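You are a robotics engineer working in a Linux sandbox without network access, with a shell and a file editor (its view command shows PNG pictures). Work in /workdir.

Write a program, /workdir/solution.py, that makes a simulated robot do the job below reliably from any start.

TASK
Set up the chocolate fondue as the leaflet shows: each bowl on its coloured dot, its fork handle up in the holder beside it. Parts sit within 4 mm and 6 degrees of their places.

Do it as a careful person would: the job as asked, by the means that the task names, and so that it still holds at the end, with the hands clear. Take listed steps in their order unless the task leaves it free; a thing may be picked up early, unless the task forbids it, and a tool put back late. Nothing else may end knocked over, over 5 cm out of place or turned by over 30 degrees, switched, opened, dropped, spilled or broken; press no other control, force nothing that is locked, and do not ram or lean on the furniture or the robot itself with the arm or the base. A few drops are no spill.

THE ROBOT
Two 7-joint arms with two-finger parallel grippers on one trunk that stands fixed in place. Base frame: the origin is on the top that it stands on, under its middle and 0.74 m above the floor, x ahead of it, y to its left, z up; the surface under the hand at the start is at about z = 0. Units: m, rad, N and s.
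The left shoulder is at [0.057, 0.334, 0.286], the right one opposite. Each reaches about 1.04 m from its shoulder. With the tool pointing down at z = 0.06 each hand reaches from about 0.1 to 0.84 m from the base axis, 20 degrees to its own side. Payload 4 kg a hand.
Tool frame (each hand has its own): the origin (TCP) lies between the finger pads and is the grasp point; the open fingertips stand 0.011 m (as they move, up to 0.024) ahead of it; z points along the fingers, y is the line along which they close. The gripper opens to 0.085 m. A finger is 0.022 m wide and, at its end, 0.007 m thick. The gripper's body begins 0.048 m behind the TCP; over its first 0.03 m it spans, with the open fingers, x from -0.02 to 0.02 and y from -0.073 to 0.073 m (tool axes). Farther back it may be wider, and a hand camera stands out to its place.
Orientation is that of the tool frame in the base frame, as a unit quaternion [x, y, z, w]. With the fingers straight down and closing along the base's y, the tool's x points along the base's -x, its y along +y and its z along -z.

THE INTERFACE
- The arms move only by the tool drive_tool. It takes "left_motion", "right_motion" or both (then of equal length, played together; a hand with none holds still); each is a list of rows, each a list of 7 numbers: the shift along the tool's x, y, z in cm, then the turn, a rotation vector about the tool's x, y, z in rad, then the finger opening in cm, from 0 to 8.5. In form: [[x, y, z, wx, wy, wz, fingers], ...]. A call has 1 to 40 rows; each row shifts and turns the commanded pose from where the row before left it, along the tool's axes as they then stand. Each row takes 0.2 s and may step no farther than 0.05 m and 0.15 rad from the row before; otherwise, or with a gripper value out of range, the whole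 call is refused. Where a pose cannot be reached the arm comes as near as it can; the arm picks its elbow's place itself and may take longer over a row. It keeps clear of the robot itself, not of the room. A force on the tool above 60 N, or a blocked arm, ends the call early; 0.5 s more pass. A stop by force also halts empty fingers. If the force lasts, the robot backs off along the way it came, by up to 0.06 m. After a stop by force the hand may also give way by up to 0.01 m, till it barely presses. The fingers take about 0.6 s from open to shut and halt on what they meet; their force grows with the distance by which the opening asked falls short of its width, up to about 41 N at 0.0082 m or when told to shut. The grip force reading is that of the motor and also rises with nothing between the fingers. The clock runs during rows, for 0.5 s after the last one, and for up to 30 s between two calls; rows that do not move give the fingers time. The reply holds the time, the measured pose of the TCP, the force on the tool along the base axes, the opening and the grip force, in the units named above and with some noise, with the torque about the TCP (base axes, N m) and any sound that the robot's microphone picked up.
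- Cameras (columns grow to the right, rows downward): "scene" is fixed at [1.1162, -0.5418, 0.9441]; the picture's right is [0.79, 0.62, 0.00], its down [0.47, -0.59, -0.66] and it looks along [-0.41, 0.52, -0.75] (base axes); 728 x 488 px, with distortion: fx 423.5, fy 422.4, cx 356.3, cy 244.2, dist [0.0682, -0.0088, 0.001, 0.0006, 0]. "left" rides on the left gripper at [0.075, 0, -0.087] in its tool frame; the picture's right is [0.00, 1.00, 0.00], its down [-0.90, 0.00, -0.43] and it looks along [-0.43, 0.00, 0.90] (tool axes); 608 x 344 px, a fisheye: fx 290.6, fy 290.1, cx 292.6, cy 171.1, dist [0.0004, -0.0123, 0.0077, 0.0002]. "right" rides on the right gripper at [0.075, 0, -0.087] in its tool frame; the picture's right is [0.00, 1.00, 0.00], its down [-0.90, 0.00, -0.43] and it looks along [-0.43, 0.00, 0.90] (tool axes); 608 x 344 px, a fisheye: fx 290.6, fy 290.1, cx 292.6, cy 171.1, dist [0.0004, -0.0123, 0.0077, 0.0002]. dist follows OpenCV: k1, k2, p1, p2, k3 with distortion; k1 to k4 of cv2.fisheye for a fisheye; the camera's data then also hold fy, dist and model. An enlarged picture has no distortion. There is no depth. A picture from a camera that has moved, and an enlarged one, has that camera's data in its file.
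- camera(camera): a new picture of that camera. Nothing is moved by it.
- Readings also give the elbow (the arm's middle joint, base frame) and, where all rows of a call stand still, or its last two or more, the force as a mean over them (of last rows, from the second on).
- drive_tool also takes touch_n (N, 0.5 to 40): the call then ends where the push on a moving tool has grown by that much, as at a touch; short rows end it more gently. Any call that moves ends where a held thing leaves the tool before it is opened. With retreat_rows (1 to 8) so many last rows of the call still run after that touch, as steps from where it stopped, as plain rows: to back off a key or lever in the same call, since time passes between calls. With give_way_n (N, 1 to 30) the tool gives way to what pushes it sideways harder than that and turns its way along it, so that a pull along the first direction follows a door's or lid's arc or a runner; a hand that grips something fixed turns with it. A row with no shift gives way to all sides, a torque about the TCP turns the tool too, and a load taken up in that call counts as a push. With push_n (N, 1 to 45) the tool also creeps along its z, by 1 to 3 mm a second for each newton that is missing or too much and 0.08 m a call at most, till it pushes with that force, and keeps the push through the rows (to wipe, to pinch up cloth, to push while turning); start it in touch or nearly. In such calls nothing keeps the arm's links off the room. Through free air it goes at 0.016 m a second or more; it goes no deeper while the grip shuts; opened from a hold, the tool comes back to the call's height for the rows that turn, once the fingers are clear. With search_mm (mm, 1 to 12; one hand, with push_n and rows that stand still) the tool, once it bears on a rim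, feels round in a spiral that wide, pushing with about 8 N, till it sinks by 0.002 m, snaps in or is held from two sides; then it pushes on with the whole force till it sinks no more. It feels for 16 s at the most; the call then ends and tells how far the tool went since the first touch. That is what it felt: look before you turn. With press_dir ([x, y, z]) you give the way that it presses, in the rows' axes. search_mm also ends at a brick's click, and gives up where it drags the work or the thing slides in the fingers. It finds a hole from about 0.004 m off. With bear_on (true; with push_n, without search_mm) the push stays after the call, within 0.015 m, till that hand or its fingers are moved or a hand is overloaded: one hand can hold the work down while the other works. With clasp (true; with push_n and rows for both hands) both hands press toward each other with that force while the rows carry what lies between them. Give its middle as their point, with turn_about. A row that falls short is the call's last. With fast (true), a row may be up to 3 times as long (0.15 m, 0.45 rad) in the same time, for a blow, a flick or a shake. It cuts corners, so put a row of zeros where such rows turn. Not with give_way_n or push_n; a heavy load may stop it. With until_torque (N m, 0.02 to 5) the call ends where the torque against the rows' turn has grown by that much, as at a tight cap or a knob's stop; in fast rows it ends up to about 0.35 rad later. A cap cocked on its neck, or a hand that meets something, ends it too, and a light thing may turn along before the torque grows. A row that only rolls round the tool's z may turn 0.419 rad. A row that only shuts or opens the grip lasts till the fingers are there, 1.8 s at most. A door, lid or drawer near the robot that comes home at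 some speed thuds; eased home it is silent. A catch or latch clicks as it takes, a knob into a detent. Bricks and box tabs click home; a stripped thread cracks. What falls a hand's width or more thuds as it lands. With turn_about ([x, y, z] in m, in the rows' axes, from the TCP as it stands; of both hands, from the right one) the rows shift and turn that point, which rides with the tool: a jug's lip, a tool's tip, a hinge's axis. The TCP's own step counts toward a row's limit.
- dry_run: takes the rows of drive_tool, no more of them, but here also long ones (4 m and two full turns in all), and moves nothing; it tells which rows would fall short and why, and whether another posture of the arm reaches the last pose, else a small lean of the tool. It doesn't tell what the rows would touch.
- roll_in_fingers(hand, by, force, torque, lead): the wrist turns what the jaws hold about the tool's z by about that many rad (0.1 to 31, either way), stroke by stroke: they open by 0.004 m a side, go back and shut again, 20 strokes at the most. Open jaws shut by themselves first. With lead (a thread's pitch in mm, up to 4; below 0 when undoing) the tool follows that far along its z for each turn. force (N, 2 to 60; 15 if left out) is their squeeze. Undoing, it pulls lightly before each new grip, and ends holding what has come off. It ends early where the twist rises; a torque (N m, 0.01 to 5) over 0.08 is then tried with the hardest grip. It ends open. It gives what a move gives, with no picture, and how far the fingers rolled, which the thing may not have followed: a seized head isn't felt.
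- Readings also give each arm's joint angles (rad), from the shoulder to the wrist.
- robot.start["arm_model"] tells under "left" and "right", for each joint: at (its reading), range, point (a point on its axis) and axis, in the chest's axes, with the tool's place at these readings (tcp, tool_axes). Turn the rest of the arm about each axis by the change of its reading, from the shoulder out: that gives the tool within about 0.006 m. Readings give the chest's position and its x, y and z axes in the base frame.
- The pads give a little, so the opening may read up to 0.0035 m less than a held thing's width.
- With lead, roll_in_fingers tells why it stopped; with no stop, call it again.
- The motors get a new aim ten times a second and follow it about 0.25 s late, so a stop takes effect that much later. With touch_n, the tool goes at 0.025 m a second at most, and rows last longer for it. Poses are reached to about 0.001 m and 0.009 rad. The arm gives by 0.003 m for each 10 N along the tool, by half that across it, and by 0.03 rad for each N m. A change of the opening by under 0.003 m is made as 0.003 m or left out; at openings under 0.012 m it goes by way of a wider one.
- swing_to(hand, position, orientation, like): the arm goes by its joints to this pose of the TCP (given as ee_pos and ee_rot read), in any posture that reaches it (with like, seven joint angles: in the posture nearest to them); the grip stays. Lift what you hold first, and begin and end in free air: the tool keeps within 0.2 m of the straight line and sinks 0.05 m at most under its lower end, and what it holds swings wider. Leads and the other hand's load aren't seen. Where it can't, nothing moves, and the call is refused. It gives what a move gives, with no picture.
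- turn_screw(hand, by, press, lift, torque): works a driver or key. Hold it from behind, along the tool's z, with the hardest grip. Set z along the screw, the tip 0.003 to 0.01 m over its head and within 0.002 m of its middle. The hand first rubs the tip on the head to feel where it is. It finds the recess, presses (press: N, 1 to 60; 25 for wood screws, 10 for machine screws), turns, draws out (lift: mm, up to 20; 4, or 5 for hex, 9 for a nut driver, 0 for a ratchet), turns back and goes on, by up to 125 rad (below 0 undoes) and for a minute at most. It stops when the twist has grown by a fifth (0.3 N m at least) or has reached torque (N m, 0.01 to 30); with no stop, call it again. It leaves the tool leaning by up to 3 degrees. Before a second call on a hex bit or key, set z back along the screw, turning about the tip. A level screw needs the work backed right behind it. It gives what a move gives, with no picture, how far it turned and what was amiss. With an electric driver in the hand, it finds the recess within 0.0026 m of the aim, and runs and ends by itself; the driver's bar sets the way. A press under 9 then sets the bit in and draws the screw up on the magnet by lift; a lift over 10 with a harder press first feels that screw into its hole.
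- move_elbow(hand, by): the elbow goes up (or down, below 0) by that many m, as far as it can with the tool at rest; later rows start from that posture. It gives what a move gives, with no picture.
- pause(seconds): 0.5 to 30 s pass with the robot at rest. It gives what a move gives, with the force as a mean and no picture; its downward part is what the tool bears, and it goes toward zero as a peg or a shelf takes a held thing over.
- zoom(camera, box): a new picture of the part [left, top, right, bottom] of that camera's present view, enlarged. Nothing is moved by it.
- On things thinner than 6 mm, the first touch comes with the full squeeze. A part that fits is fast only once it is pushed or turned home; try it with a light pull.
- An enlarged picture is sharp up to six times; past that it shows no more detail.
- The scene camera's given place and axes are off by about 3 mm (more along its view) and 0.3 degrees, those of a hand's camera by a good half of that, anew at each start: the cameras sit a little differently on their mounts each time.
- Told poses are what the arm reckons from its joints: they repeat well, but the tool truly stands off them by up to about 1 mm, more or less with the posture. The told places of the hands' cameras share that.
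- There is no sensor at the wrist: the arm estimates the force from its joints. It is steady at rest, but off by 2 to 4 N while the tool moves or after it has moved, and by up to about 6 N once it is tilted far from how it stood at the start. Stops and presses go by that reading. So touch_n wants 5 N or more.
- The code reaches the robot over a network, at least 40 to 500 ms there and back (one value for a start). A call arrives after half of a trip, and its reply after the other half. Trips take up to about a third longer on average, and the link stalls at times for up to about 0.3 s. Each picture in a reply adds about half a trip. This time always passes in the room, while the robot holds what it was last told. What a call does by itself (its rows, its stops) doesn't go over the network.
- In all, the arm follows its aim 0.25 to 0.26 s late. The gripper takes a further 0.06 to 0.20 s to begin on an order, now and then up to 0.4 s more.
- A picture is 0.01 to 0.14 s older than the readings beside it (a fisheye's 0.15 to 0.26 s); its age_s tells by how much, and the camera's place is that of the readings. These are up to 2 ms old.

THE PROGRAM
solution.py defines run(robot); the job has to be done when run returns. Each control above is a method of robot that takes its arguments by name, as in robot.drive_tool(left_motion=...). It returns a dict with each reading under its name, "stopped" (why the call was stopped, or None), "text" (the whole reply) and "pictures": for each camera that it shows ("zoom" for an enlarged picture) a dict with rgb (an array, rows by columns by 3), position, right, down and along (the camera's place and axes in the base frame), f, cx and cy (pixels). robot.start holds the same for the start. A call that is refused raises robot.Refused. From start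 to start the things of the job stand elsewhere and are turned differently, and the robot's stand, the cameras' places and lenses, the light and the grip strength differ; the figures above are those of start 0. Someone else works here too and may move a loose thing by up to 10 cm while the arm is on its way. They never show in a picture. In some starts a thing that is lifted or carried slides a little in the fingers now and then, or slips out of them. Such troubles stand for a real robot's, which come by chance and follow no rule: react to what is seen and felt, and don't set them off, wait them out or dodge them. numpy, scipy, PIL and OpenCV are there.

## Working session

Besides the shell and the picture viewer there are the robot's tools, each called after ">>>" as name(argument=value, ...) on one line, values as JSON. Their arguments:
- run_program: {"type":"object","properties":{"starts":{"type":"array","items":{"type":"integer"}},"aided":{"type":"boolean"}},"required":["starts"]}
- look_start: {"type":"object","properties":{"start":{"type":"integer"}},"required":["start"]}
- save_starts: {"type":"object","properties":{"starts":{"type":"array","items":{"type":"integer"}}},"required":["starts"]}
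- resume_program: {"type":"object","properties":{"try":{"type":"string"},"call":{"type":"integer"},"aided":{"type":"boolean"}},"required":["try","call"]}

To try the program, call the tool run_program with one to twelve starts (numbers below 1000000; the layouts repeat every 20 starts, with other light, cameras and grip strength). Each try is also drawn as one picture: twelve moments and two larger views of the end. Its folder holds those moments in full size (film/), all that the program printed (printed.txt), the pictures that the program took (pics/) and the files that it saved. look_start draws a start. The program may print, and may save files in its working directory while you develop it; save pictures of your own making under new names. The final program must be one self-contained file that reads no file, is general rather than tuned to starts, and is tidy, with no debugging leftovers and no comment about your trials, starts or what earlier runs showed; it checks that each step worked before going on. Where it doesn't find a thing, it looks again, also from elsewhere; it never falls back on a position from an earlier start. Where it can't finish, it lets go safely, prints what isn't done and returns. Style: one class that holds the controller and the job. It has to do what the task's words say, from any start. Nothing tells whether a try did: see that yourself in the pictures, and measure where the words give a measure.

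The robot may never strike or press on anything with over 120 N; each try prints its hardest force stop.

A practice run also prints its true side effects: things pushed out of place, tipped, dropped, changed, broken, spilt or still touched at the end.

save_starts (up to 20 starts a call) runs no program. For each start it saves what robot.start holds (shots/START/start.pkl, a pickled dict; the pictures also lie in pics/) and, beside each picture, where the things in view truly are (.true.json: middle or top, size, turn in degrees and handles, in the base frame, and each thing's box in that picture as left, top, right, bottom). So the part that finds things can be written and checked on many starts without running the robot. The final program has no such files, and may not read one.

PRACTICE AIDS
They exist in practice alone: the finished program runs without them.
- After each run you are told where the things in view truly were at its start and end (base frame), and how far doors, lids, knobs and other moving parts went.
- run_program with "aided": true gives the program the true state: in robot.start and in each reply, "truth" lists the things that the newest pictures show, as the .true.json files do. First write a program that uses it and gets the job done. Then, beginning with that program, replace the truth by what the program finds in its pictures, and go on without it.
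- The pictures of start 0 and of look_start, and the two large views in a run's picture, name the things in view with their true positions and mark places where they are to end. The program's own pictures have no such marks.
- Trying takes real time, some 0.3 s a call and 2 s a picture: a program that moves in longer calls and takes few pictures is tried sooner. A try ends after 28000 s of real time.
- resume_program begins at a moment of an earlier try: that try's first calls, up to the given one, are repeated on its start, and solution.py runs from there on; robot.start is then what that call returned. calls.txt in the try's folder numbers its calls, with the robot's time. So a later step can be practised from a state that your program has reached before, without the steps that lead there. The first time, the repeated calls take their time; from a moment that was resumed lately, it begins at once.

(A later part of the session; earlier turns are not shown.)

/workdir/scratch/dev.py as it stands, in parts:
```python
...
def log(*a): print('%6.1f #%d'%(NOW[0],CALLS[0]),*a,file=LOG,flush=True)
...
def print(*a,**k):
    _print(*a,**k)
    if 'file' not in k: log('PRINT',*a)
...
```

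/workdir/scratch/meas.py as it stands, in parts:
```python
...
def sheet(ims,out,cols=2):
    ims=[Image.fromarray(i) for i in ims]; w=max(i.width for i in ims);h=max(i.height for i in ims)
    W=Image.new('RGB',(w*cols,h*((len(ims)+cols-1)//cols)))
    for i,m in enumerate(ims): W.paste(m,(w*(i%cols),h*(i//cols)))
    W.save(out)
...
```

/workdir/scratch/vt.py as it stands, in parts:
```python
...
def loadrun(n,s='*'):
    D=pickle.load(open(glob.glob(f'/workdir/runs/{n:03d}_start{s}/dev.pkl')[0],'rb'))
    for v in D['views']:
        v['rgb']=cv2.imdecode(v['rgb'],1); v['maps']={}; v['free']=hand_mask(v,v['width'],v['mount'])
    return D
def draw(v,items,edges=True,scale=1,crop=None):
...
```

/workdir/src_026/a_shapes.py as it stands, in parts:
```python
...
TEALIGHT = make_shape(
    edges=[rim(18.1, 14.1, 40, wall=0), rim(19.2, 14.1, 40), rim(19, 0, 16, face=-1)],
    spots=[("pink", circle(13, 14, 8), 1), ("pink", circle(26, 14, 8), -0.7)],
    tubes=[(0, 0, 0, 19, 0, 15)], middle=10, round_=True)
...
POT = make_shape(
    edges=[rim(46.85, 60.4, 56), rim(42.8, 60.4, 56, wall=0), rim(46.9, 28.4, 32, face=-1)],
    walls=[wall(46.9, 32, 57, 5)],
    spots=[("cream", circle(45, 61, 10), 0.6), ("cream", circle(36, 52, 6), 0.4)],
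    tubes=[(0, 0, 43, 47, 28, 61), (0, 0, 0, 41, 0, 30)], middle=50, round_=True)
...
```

View /workdir/scratch/a.png

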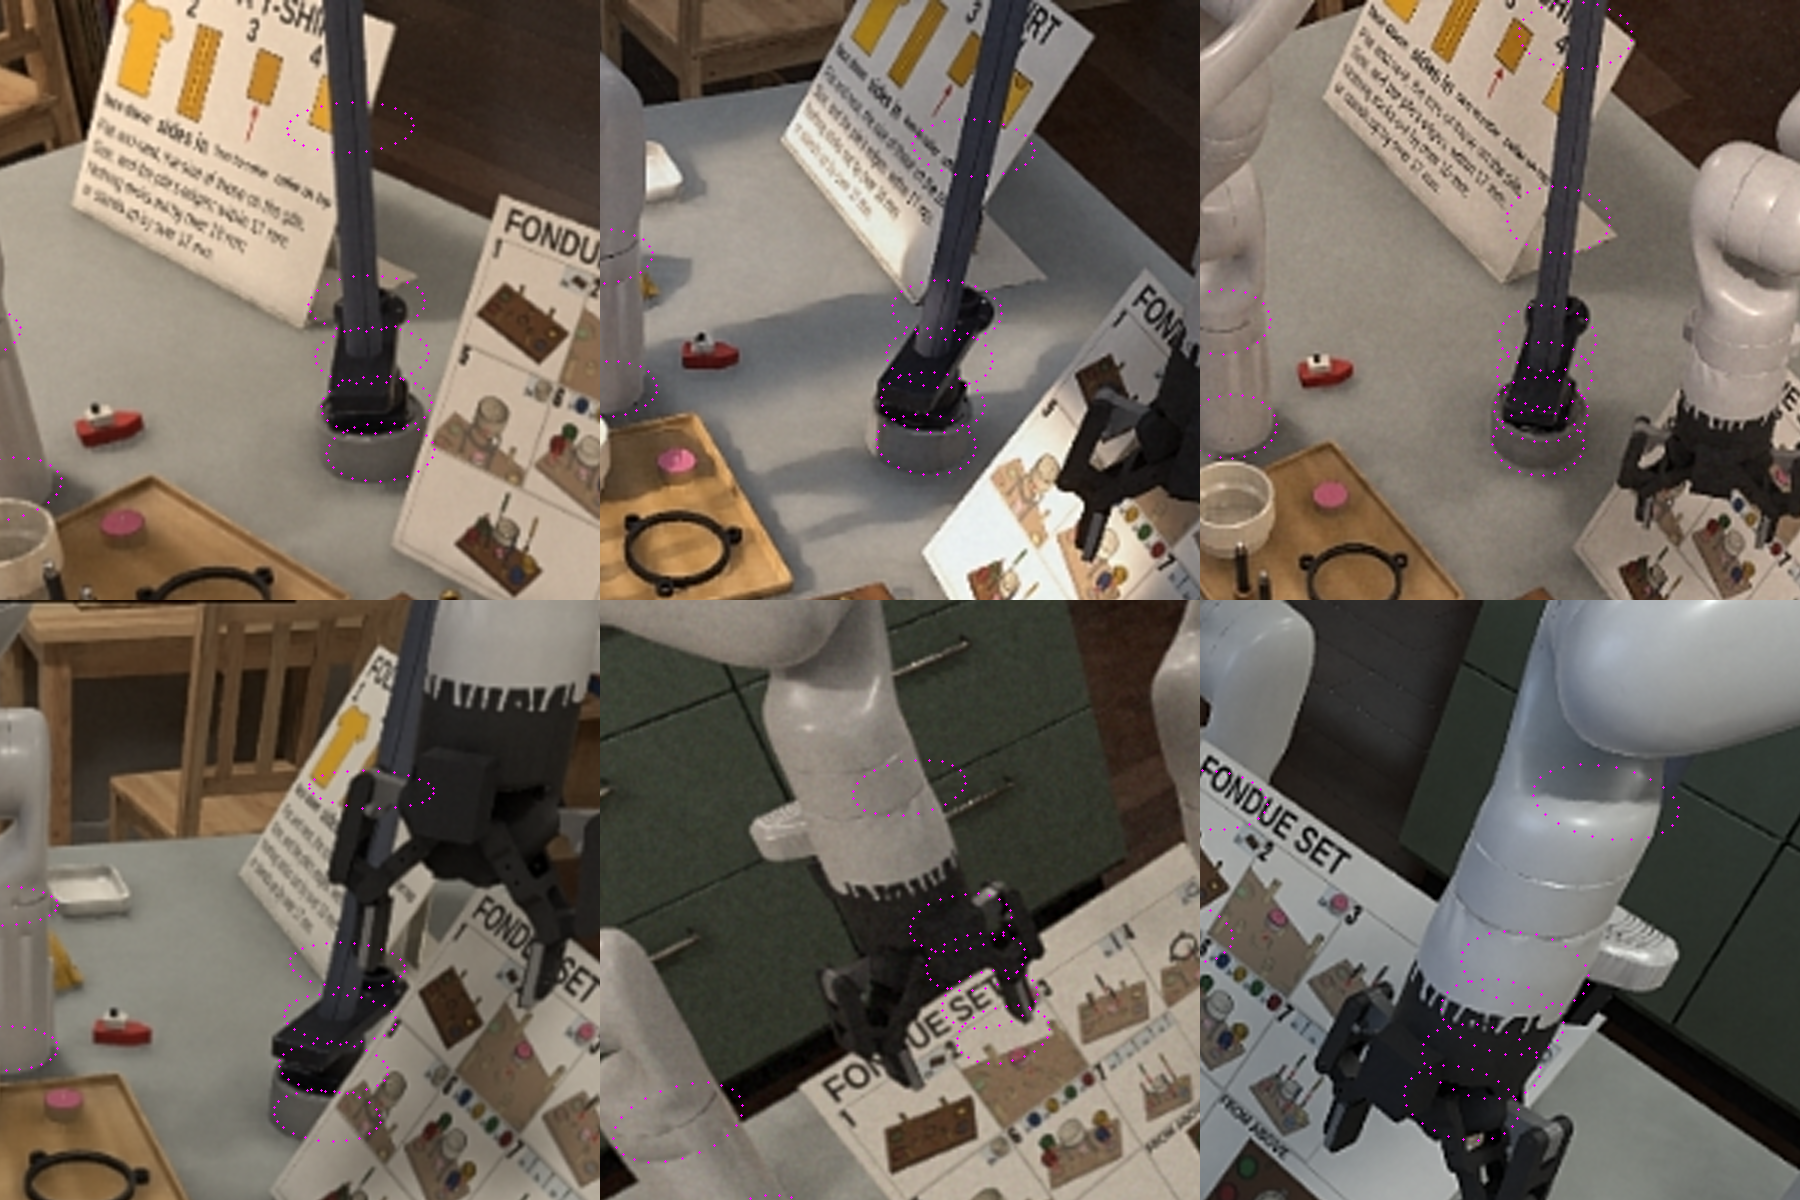

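```bash
cd /workdir && cat > scratch/held.py <<'E'
import re,sys,glob,collections
import numpy as np
R=collections.defaultdict(list)
for d in sys.argv[1:]:
    cur=None
    for l in open(d+'/log.txt'):
        m=re.search(r'PUT (\w+) (.*)',l)
        if m: cur=dict(name=m[2],run=d[5:],ms=[],touch=0); R[re.sub(r'\w+ (bowl|fork)',r'\1',m[2]).split()[0]].append(cur); continue
        if re.search('CHECK|PRINT|STAND',l): cur=None
        if not cur: continue
        m=re.search(r' m(\d+) '+cur['name']+r' (\[.*?\]) e(\S+) p(\S+) s(\S+) d (\[.*?\]) (\[.*?\])',l)
        if m: cur['ms'].append((m[2],m[1],float(m[3]),np.linalg.norm(eval(m[6])),np.linalg.norm(eval(m[7]))))
        if 'stopped:' in l: cur['touch']+=1
for k,v in R.items():
    f=np.array([c['ms'][0][2:] for c in v if c['ms']]); print(k,len(v),'edge',np.percentile(f[:,0],[0,20,50]).round(2),'d',np.percentile(f[:,1],[50,80,100]).round(1),'deg',np.percentile(f[:,2],[50,80,100]).round(1))
    for c in v:
        if len(c['ms'])>2 or c['touch']>1: print('    ',c['run'],c['name'],'touches',c['touch'],[f'{a}m{i} e{e} {d:.1f}mm {g:.1f}deg' for a,i,e,d,g in c['ms']][:7])
E
python3 scratch/held.py runs/019* runs/025* runs/026* runs/027*
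```

```text
tealight 11 edge [0.64 0.75 0.81] d [1.7 1.9 2.2] deg [0.4 0.7 1.1]
     019_start2 tealight touches 2 ['[13]m59 e0.87 2.2mm 0.5deg', '[14]m61 e0.83 1.6mm 4.1deg']
     025_start7 tealight touches 2 ['[13]m64 e0.87 1.7mm 0.7deg', '[14]m66 e0.71 2.6mm 2.6deg', '[14]m67 e0.87 0.8mm 6.8deg', '[14]m68 e0.87 0.2mm 0.2deg', '[15]m70 e0.87 0.2mm 0.0deg']
     026_start18 tealight touches 2 ['[13]m62 e0.78 0.4mm 0.2deg', '[14]m64 e0.74 1.2mm 2.1deg', '[14]m65 e0.81 0.4mm 3.9deg', '[14]m66 e0.8 0.0mm 0.1deg']
     026_start19 tealight touches 2 ['[13]m62 e0.64 1.8mm 0.7deg', '[13]m63 e0.64 1.7mm 3.8deg', '[14]m65 e0.65 0.9mm 0.8deg', '[14]m66 e0.66 2.8mm 0.2deg']
leg 41 edge [0.43 0.73 0.75] d [0.9 1.6 4.5] deg [0.3 0.5 1.5]
     027_start23 leg 2 touches 8 ['[26]m124 e0.71 2.0mm 1.5deg', '[26]m125 e0.75 10.5mm 11.6deg', '[26]m126 e0.78 0.1mm 0.1deg', '[27]m128 e0.58 0.1mm 0.1deg', '[27]m129 e0.62 2.8mm 2.9deg', '[28]m131 e0.65 1.5mm 0.8deg', '[28]m132 e0.72 0.5mm 2.7deg']
     027_start23 leg 2 touches 0 ['[109]m492 e0.43 4.5mm 0.3deg', '[109]m493 e0.84 7.1mm 5.1deg', '[109]m494 e0.82 0.2mm 0.0deg', '[110]m497 e0.66 1.5mm 0.4deg', '[110]m498 e0.66 2.8mm 0.3deg']
ring 11 edge [0.61 0.64 0.67] d [0.9 1.2 2.8] deg [0.9 1.4 1.5]
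pot 11 edge [0.37 0.64 0.71] d [2.4 3.4 5.9] deg [0.5 0.6 1. ]
     019_start11 pot touches 1 ['[33]m88 e0.37 1.6mm 0.8deg', '[33]m89 e0.47 9.6mm 1.6deg', '[33]m90 e0.47 0.1mm 0.1deg', '[34, 35]m92 e0.76 8.0mm 5.4deg']
     026_start19 pot touches 0 ['[34]m100 e0.39 1.3mm 0.2deg', '[34]m101 e0.55 10.9mm 1.0deg', '[34]m102 e0.56 0.1mm 0.2deg', '[35]m104 e0.52 0.7mm 0.7deg', '[35]m105 e0.57 1.8mm 1.6deg', '[35]m106 e0.57 0.1mm 0.1deg']
     027_start144 pot touches 0 ['[33]m94 e0.64 5.9mm 1.0deg', '[33]m95 e0.8 6.0mm 2.7deg', '[33]m96 e0.8 0.3mm 0.3deg']
bowl 52 edge [0.75 0.8  0.84] d [0.9 1.2 4. ] deg [0.3 0.8 3. ]
     025_start14 yellow bowl touches 2 ['[45]m124 e0.9 0.9mm 0.1deg', '[46]m127 e0.91 0.2mm 0.1deg']
fork 60 edge [0.76 0.81 0.84] d [ 1.6  3.4 16.7] deg [0.5 1.1 6. ]
     027_start28 red fork touches 2 ['[127, 128]m617 e0.86 3.9mm 0.4deg', '[129, 130]m619 e0.84 1.1mm 0.4deg']
```

```bash
cd /workdir && for r in 025_start7 026_start18 026_start19; do echo == $r; awk '/TAKE tealight/{n=1} /CHECK/{n=0} n' runs/$r/log.txt | cut -c1-150 | tail -n +6 | grep -v "board\|stopped"; done; echo; awk '/TAKE pot/{n=1} /CHECK/{n=0} n' runs/026_start19/log.txt | cut -c1-150
```

```text
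== 025_start7
  81.6 #32   m63 ring [12] e0.78 p0.97 s0.69 d [-0.1, -0.5, 0.2] [-0.0, 0.0, -0.0] err[0.6, -0.4, -1.0] tilt 0
  83.5 #33    drive r 1  [506.0, -359.0, 105.0] err [-0.2, -0.2, -0.3] 0.003 w52.2 F [0.4, 0.1, 0.1] 
  85.0 #34    drive r 4  [505.0, -359.0, 64.0] err [0.5, -0.5, -1.1] 0.005 w52.2 F [0.4, -0.9, -0.2] 
  87.1 #35    drive r 7 {'touch_n': 9} [505.0, -359.0, 48.0] err [-0.1, -0.3, 0.8] 0.008 w52.2 F [0.4, -1.3, 0.0] 
  88.8 #36    drive r 5 {'touch_n': 9} [505.0, -359.0, 34.0] err [-0.4, 0.6, -0.5] 0.005 w52.2 F [0.9, -1.5, -0.8] 
  90.0 #37    drive r 1  [505.0, -359.0, 34.0] err [0.5, 0.0, 0.1] 0.004 w37.4 F [0.5, -1.2, -1.2] 
  92.1 #38    drive r 7  [505.0, -358.0, 90.0] err [-0.4, 0.4, 0.7] 0.002 w37.4 F [-0.3, 0.7, -1.3] 
  92.1 #38 PUT right tealight
  96.5 #39    drive r 18  [529.0, 38.0, 82.0] err [0.2, -0.4, -0.8] 0.005 w37.4 F [-0.4, -0.6, -0.2] [0.7, 0.9, 0.1, 1.2, -0.1, 1.0, -0.6]
  96.5 #40   m64 tealight [13] e0.87 p1.00 s0.75 d [-0.9, -0.3, 1.4] [0.0, 0.7, 0.0] err[-1.4, -0.2, -0.0] tilt 0
  99.5 #41    drive r 7 {'touch_n': 8} [530.0, 38.0, 68.0] err [-0.0, 0.1, 0.2] 0.005 w37.4 F [-0.4, -0.1, 0.8] 
 101.0 #42    drive r 4 {'touch_n': 8} [530.0, 38.0, 61.0] err [0.2, 0.1, -0.6] 0.006 w37.4 F [0.5, 0.1, -0.1] 
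 102.3 #43    drive r 3 {'touch_n': 8} [530.0, 38.0, 58.0] err [-0.0, -0.1, 0.5] 0.010 w37.4 F [0.6, 0.6, -1.2] 
 104.2 #44    drive r 7 {'touch_n': 8} [530.0, 39.0, 50.0] err [0.1, 0.3, 8.2] 0.005 w37.4 F [-0.6, -0.5, 0.1] 
 105.6 #45    drive r 4  [530.0, 39.0, 74.0] err [0.4, 0.0, 0.6] 0.000 w37.4 F [-1.0, -0.7, -1.6] 
 105.6 #46   m66 tealight [14] e0.71 p1.00 s0.74 d [-1.5, 0.2, -2.1] [0.2, -2.6, 0.0] err[-3.1, -0.3, -3.1] tilt 7
 105.6 #46   m67 tealight [14] e0.87 p1.00 s0.74 d [0.7, 0.3, -0.1] [0.2, -6.8, 0.0] err[-1.4, -0.3, -1.0] tilt 7
 105.6 #46   m68 tealight [14] e0.87 p1.00 s0.74 d [0.2, 0.0, 0.1] [-0.0, -0.2, -0.0] err[-1.3, -0.2, -0.9] tilt 7
 108.5 #47    drive r 5  [532.0, 38.0, 80.0] err [-0.9, -0.6, -0.7] 0.005 w37.4 F [0.2, -0.2, -1.3] 
 108.5 #48   m70 tealight [15] e0.87 p1.00 s0.74 d [0.2, -0.1, 0.0] [-0.0, 0.0, 0.0] err[-1.1, 0.0, -0.5] tilt 0
 111.5 #49    drive r 7 {'touch_n': 10} [533.0, 38.0, 66.0] err [0.5, -0.2, 0.1] 0.005 w37.4 F [0.6, 0.9, -0.2] 
 112.9 #50    drive r 4 {'touch_n': 10} [532.0, 38.0, 61.0] err [-0.3, -0.5, 0.6] 0.005 w37.4 F [0.8, 1.0, 0.0] 
 114.4 #51    drive r 4 {'touch_n': 10} [533.0, 40.0, 57.0] err [0.8, 0.8, 0.4] 0.007 w37.4 F [1.0, -0.8, -0.6] 
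 116.4 #52    drive r 7 {'touch_n': 10} [532.0, 39.0, 48.0] err [-0.6, 0.3, 6.5] 0.002 w37.4 F [-0.1, -1.0, -0.5] 
 117.5 #53    drive r 1  [533.0, 39.0, 48.0] err [1.0, 0.1, 0.0] 0.000 w52.2 F [0.0, -1.2, -1.0] 
 119.4 #54    drive r 6  [533.0, 39.0, 93.0] err [-0.2, 0.0, 0.3] 0.002 w52.2 F [0.1, -0.4, -1.2] 
== 026_start18
  77.7 #31   m61 ring [12] e0.80 p0.79 s0.41 d [-0.4, -0.1, 0.2] [0.0, 0.0, -0.1] err[-12.7, 2.5, -1.5] tilt 0
  79.7 #32    drive r 1  [520.0, -370.0, 106.0] err [0.0, 0.1, -0.4] 0.003 w52.4 F [1.4, 0.8, 0.1] 
  81.2 #33    drive r 4  [520.0, -371.0, 66.0] err [0.4, 0.2, -0.3] 0.004 w52.1 F [0.1, 0.2, 1.3] 
  83.2 #34    drive r 7 {'touch_n': 9} [520.0, -371.0, 49.0] err [0.1, -0.8, 0.7] 0.004 w52.4 F [0.8, 0.4, 0.6] 
  84.9 #35    drive r 5 {'touch_n': 9} [519.0, -370.0, 36.0] err [-0.5, 0.2, 0.0] 0.007 w52.4 F [0.3, -1.1, 1.2] 
  86.1 #36    drive r 1  [519.0, -370.0, 36.0] err [0.2, 0.1, 0.3] 0.000 w36.9 F [-0.3, -1.0, 3.7] 
  88.2 #37    drive r 7  [520.0, -371.0, 91.0] err [0.5, -1.0, 0.1] 0.000 w36.9 F [-0.8, 1.3, -0.3] 
  88.2 #37 PUT right tealight
  92.3 #38    drive r 17  [581.0, -9.0, 81.0] err [1.0, 0.3, -1.6] 0.004 w36.9 F [0.3, -0.2, 1.1] [0.6, 0.9, 0.2, 1.1, -0.2, 1.1, -1.0]
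  92.3 #39   m62 tealight [13] e0.78 p1.00 s0.74 d [-0.0, 0.4, 0.0] [-0.2, 0.1, -0.0] err[-1.0, 1.8, -0.2] tilt 1
  95.0 #40    drive r 6 {'touch_n': 8} [581.0, -10.0, 68.0] err [-0.1, -0.3, -0.4] 0.007 w36.9 F [0.4, 1.5, 1.8] 
  96.4 #41    drive r 4 {'touch_n': 8} [580.0, -10.0, 63.0] err [-0.5, -0.5, 0.2] 0.007 w36.9 F [0.5, 1.7, 2.2] 
  97.9 #42    drive r 4 {'touch_n': 8} [581.0, -9.0, 58.0] err [0.1, 0.1, -0.5] 0.010 w36.9 F [0.5, 0.5, 0.4] 
  99.9 #43    drive r 7 {'touch_n': 8} [581.0, -9.0, 53.0] err [0.2, 0.1, 9.3] 0.004 w36.9 F [0.0, 1.9, -1.3] 
 101.3 #44    drive r 4  [581.0, -9.0, 75.0] err [0.3, 0.2, -0.1] 0.002 w36.9 F [0.6, 1.8, -2.3] 
 101.3 #45   m64 tealight [14] e0.74 p1.00 s0.74 d [-0.5, 0.5, -1.0] [-1.0, -1.9, -0.0] err[-1.9, 2.0, -1.4] tilt 4
 101.3 #45   m65 tealight [14] e0.81 p1.00 s0.71 d [0.4, 0.0, -0.0] [-1.5, -3.6, -0.0] err[-1.3, 1.5, -0.4] tilt 4
 101.3 #45   m66 tealight [14] e0.80 p1.00 s0.71 d [0.0, -0.0, 0.0] [0.0, -0.1, 0.0] err[-1.2, 1.5, -0.3] tilt 4
 104.3 #46    drive r 7 {'touch_n': 10} [581.0, -11.0, 68.0] err [-0.5, -0.4, -0.3] 0.008 w36.9 F [1.2, 2.6, 0.2] 
 105.8 #47    drive r 4 {'touch_n': 10} [582.0, -10.0, 62.0] err [0.0, -0.1, -0.1] 0.008 w36.9 F [1.7, 1.7, 1.6] 
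 107.2 #48    drive r 4 {'touch_n': 10} [582.0, -10.0, 58.0] err [0.0, -0.0, -0.1] 0.007 w36.9 F [2.5, 1.4, 2.7] 
 109.4 #49    drive r 7 {'touch_n': 10} [581.0, -9.0, 50.0] err [-1.0, 0.8, 7.4] 0.009 w36.9 F [0.2, 0.8, 1.5] 
 110.6 #50    drive r 1  [582.0, -10.0, 50.0] err [0.9, -0.7, -0.2] 0.002 w52.1 F [1.1, 0.8, 0.2] 
 112.5 #51    drive r 6  [582.0, -11.0, 96.0] err [0.2, -0.5, 0.5] 0.003 w52.1 F [-0.5, 0.9, 0.0] 
== 026_start19
  74.9 #31   m60 ring [12] e0.81 p0.96 s0.75 d [-0.2, 0.2, 0.4] [0.0, 0.0, 0.1] err[11.9, -5.3, -0.2] tilt 0
  74.9 #31   m61 pot [12] e0.95 p0.65 s0.52 d [-0.3, -0.0, 0.0] [0.1, -0.1, -0.0] err[-1.1, -1.3, -1.1] tilt 0
  76.6 #32    drive r 1  [595.0, -393.0, 109.0] err [0.0, -0.1, 0.2] 0.001 w52.4 F [-0.9, -0.4, 1.1] 
  78.2 #33    drive r 4  [594.0, -394.0, 68.0] err [-0.1, 0.2, -0.7] 0.007 w51.9 F [-1.3, 0.0, -0.1] 
  80.1 #34    drive r 7 {'touch_n': 9} [594.0, -394.0, 50.0] err [-0.2, 0.4, -0.4] 0.004 w51.9 F [-0.8, -0.4, 0.9] 
  81.7 #35    drive r 5 {'touch_n': 9} [595.0, -394.0, 40.0] err [0.0, -0.1, 0.7] 0.004 w51.9 F [-1.1, -0.3, 1.3] 
  83.4 #36    drive r 1  [594.0, -394.0, 40.0] err [-0.1, 0.0, 0.2] 0.000 w37.7 F [-1.0, -0.4, 1.4] 
  85.4 #37    drive r 7  [594.0, -394.0, 95.0] err [-0.4, 0.0, -0.1] 0.000 w37.7 F [-2.1, 1.5, 1.1] 
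  85.4 #37 PUT right tealight
  89.7 #38    drive r 17  [579.0, -9.0, 80.0] err [0.3, 0.3, -2.3] 0.010 w37.7 F [-1.9, 0.2, 1.0] [0.6, 0.9, 0.1, 1.2, -0.0, 1.1, -1.2]
  89.7 #39   m62 tealight [13] e0.64 p1.00 s0.77 d [0.6, -0.4, -1.7] [-0.4, -0.6, 0.0] err[0.7, -1.8, 2.2] tilt 0
  89.7 #39   m63 tealight [13] e0.64 p1.00 s0.76 d [1.2, -1.1, -0.3] [-2.6, -2.8, 0.0] err[1.0, -2.3, 3.6] tilt 0
  92.2 #40    drive r 6 {'touch_n': 8} [580.0, -10.0, 70.0] err [0.1, -0.0, 0.7] 0.006 w37.7 F [-0.4, 1.0, -0.5] 
  93.8 #41    drive r 5 {'touch_n': 8} [580.0, -9.0, 64.0] err [0.6, 0.2, 0.0] 0.010 w37.7 F [-1.9, 1.2, 0.3] 
  95.2 #42    drive r 4 {'touch_n': 8} [578.0, -10.0, 60.0] err [-1.1, -0.0, 0.1] 0.007 w37.7 F [-2.3, 0.3, -0.3] 
  97.2 #43    drive r 7 {'touch_n': 8} [579.0, -10.0, 53.0] err [0.0, -0.1, 7.8] 0.005 w37.2 F [-1.8, 0.1, -0.9] 
  98.6 #44    drive r 4  [579.0, -10.0, 76.0] err [-0.1, 0.1, 0.0] 0.002 w37.2 F [-0.5, 1.3, 0.0] 
  98.6 #45   m65 tealight [14] e0.65 p1.00 s0.75 d [0.1, 0.2, -0.9] [-0.5, -0.6, 0.0] err[0.3, -1.4, 1.4] tilt 0
  98.6 #45   m66 tealight [14] e0.66 p1.00 s0.76 d [-0.7, 1.2, -2.4] [0.2, 0.0, -0.0] err[-0.5, -0.5, -0.1] tilt 0
 100.9 #46    drive r 4 {'touch_n': 10} [580.0, -10.0, 70.0] err [0.1, -0.4, -0.1] 0.005 w37.2 F [-1.5, -0.3, 0.8] 
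 102.2 #47    drive r 4 {'touch_n': 10} [580.0, -10.0, 65.0] err [-0.4, 0.0, 0.5] 0.008 w37.2 F [-1.2, -0.3, 0.3] 
 103.6 #48    drive r 4 {'touch_n': 10} [580.0, -10.0, 60.0] err [-0.4, -0.3, 0.3] 0.007 w37.2 F [-1.1, 0.3, 1.5] 
 105.7 #49    drive r 7 {'touch_n': 10} [580.0, -9.0, 52.0] err [0.6, 0.7, 7.4] 0.003 w37.2 F [-0.7, -0.5, 0.9] 
 106.9 #50    drive r 1  [580.0, -9.0, 52.0] err [0.0, -0.1, -0.1] 0.000 w51.9 F [-0.5, -0.3, 0.4] 
 108.7 #51    drive r 6  [580.0, -9.0, 97.0] err [-0.2, -0.3, -0.2] 0.000 w51.9 F [-2.0, 0.6, -0.1] 

 268.4 #140 TAKE pot
 268.4 #140    elbow right [0.63, 0.76, 0.11, 1.06, -0.08, 1.32, -0.88]
 268.4 #140  plan right pot 0.015 3.5 0.6s (np.int64(23), np.int64(3))
 274.1 #141    drive r 13  [708.0, -367.0, 136.0] err [-1.9, -0.8, -0.2] 0.008 w85.3 F [-0.1, 0.3, 0.8] 
 274.1 #142   m99 pot [33] e0.95 p0.87 s0.95 d [0.4, 0.4, -0.0] [0.0, -0.1, 0.0] err[-0.9, -0.3, -0.9] tilt 0
 275.6 #143    drive r 1  [708.0, -367.0, 136.0] err [0.1, -0.4, 0.6] 0.001 w28.4 F [-0.2, 0.3, 0.8] 
 276.9 #144    drive r 4  [710.0, -365.0, 96.0] err [0.5, 0.9, -0.7] 0.005 w28.4 F [-0.7, 0.1, 0.9] 
 278.9 #145    drive r 7 {'touch_n': 9} [710.0, -366.0, 78.0] err [-0.2, -0.3, 0.1] 0.006 w28.4 F [-1.4, -0.6, 2.1] 
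 280.5 #146    drive r 5 {'touch_n': 9} [710.0, -366.0, 67.0] err [0.2, -0.4, 0.4] 0.007 w28.4 F [-2.5, 0.6, 1.2] 
 281.5 #147    drive r 1  [710.0, -366.0, 67.0] err [-0.1, -0.2, 0.1] 0.002 w8.8 F [-2.3, -0.3, 2.0] 
 283.4 #148    drive r 7  [710.0, -366.0, 122.0] err [0.3, 0.2, 0.1] 0.002 w8.8 F [-2.7, -0.2, -2.5] 
 283.4 #148 PUT right pot
 288.6 #149    drive r 22  [596.0, 31.0, 190.0] err [-0.5, 0.4, -1.2] 0.005 w8.8 F [-0.8, 0.5, -0.5] [0.6, 0.9, 0.1, 0.8, -0.1, 1.4, -1.0]
 288.6 #150   m100 pot [34] e0.39 p0.33 s0.65 d [-0.9, 0.6, -0.7] [0.1, -0.2, -0.1] err[-1.7, -2.6, 3.9] tilt 6
 288.6 #150   m101 pot [34] e0.55 p0.62 s0.68 d [-1.6, 1.0, -10.7] [0.2, -1.0, -0.0] err[-2.8, -2.3, -6.1] tilt 6
 288.6 #150   m102 pot [34] e0.56 p0.61 s0.68 d [0.1, 0.0, 0.1] [0.0, -0.2, -0.0] err[-2.8, -2.2, -6.0] tilt 6
 288.6 #150   m103 board [34] e0.78 p0.82 s0.61 d [0.1, 0.5, 0.3] [-0.0, 0.0, -0.0] err[-0.1, -0.1, -1.0] tilt 0
 291.4 #151    drive r 6  [589.0, 34.0, 201.0] err [0.5, -0.9, 0.1] 0.010 w8.8 F [-0.7, -0.1, -1.6] 
 291.4 #152   m104 pot [35] e0.52 p0.65 s0.68 d [0.6, -0.1, 0.3] [-0.0, -0.7, 0.0] err[-2.2, -3.6, -4.7] tilt 6
 291.4 #152   m105 pot [35] e0.57 p0.73 s0.67 d [1.7, 0.1, 0.5] [0.3, -1.6, 0.1] err[-1.6, -3.6, -4.5] tilt 6
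 291.4 #152   m106 pot [35] e0.57 p0.73 s0.67 d [-0.1, 0.0, -0.0] [0.1, 0.0, -0.0] err[-1.7, -3.6, -4.5] tilt 6
 291.4 #152   m107 board [35] e0.81 p0.73 s0.58 d [0.6, -0.4, 0.4] [0.0, 0.0, 0.1] err[0.4, -0.4, -0.6] tilt 0
 294.4 #153    drive r 7 {'touch_n': 8} [589.0, 36.0, 187.0] err [-0.7, 0.7, 0.7] 0.007 w8.8 F [-3.8, 1.0, -1.8] 
 296.0 #154    drive r 5 {'touch_n': 8} [590.0, 35.0, 180.0] err [0.2, 0.2, -0.4] 0.008 w8.8 F [-1.1, -0.7, -1.7] 
 297.3 #155    drive r 4 {'touch_n': 8} [589.0, 34.0, 177.0] err [-0.5, -1.2, 0.1] 0.005 w8.8 F [-0.9, 0.4, -2.2] 
 300.9 #156    drive r 15 {'touch_n': 8} [590.0, 36.0, 141.0] err [-0.1, 0.7, 1.6] 0.010 w8.8 F [-2.2, 0.4, 0.4] 
 301.9 #157    drive r 1  [590.0, 35.0, 140.0] err [0.0, -0.2, -1.5] 0.009 w28.0 F [-1.2, 0.6, 0.4] 
 303.7 #158    drive r 6  [590.0, 36.0, 186.0] err [0.1, 0.2, 1.0] 0.000 w28.0 F [0.2, -0.6, 0.2] 
```

```bash
cd /workdir/scratch && cat > t3.py <<'E'
from vt import *
D=loadrun(26,19);V=D['views'];M=D['meas']
ims=[draw(V[34],[(POT,M[100]['guess'])],False),draw(V[34],[(POT,M[102]['result']['pose'])],False),draw(V[13],[(TEALIGHT,M[62]['result']['pose'])],False)]
D=loadrun(27,144);V=D['views'];M=D['meas']
ims+=[draw(V[33],[(POT,M[94]['guess'])],False),draw(V[33],[(POT,M[96]['result']['pose'])],False)]
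D=loadrun(25,7);V=D['views'];M=D['meas']
ims+=[draw(V[13],[(TEALIGHT,M[64]['result']['pose'])],False)]
sheet(ims,'/workdir/scratch/a.png',3)
E
python3 t3.py
```

```text
(no output)
```

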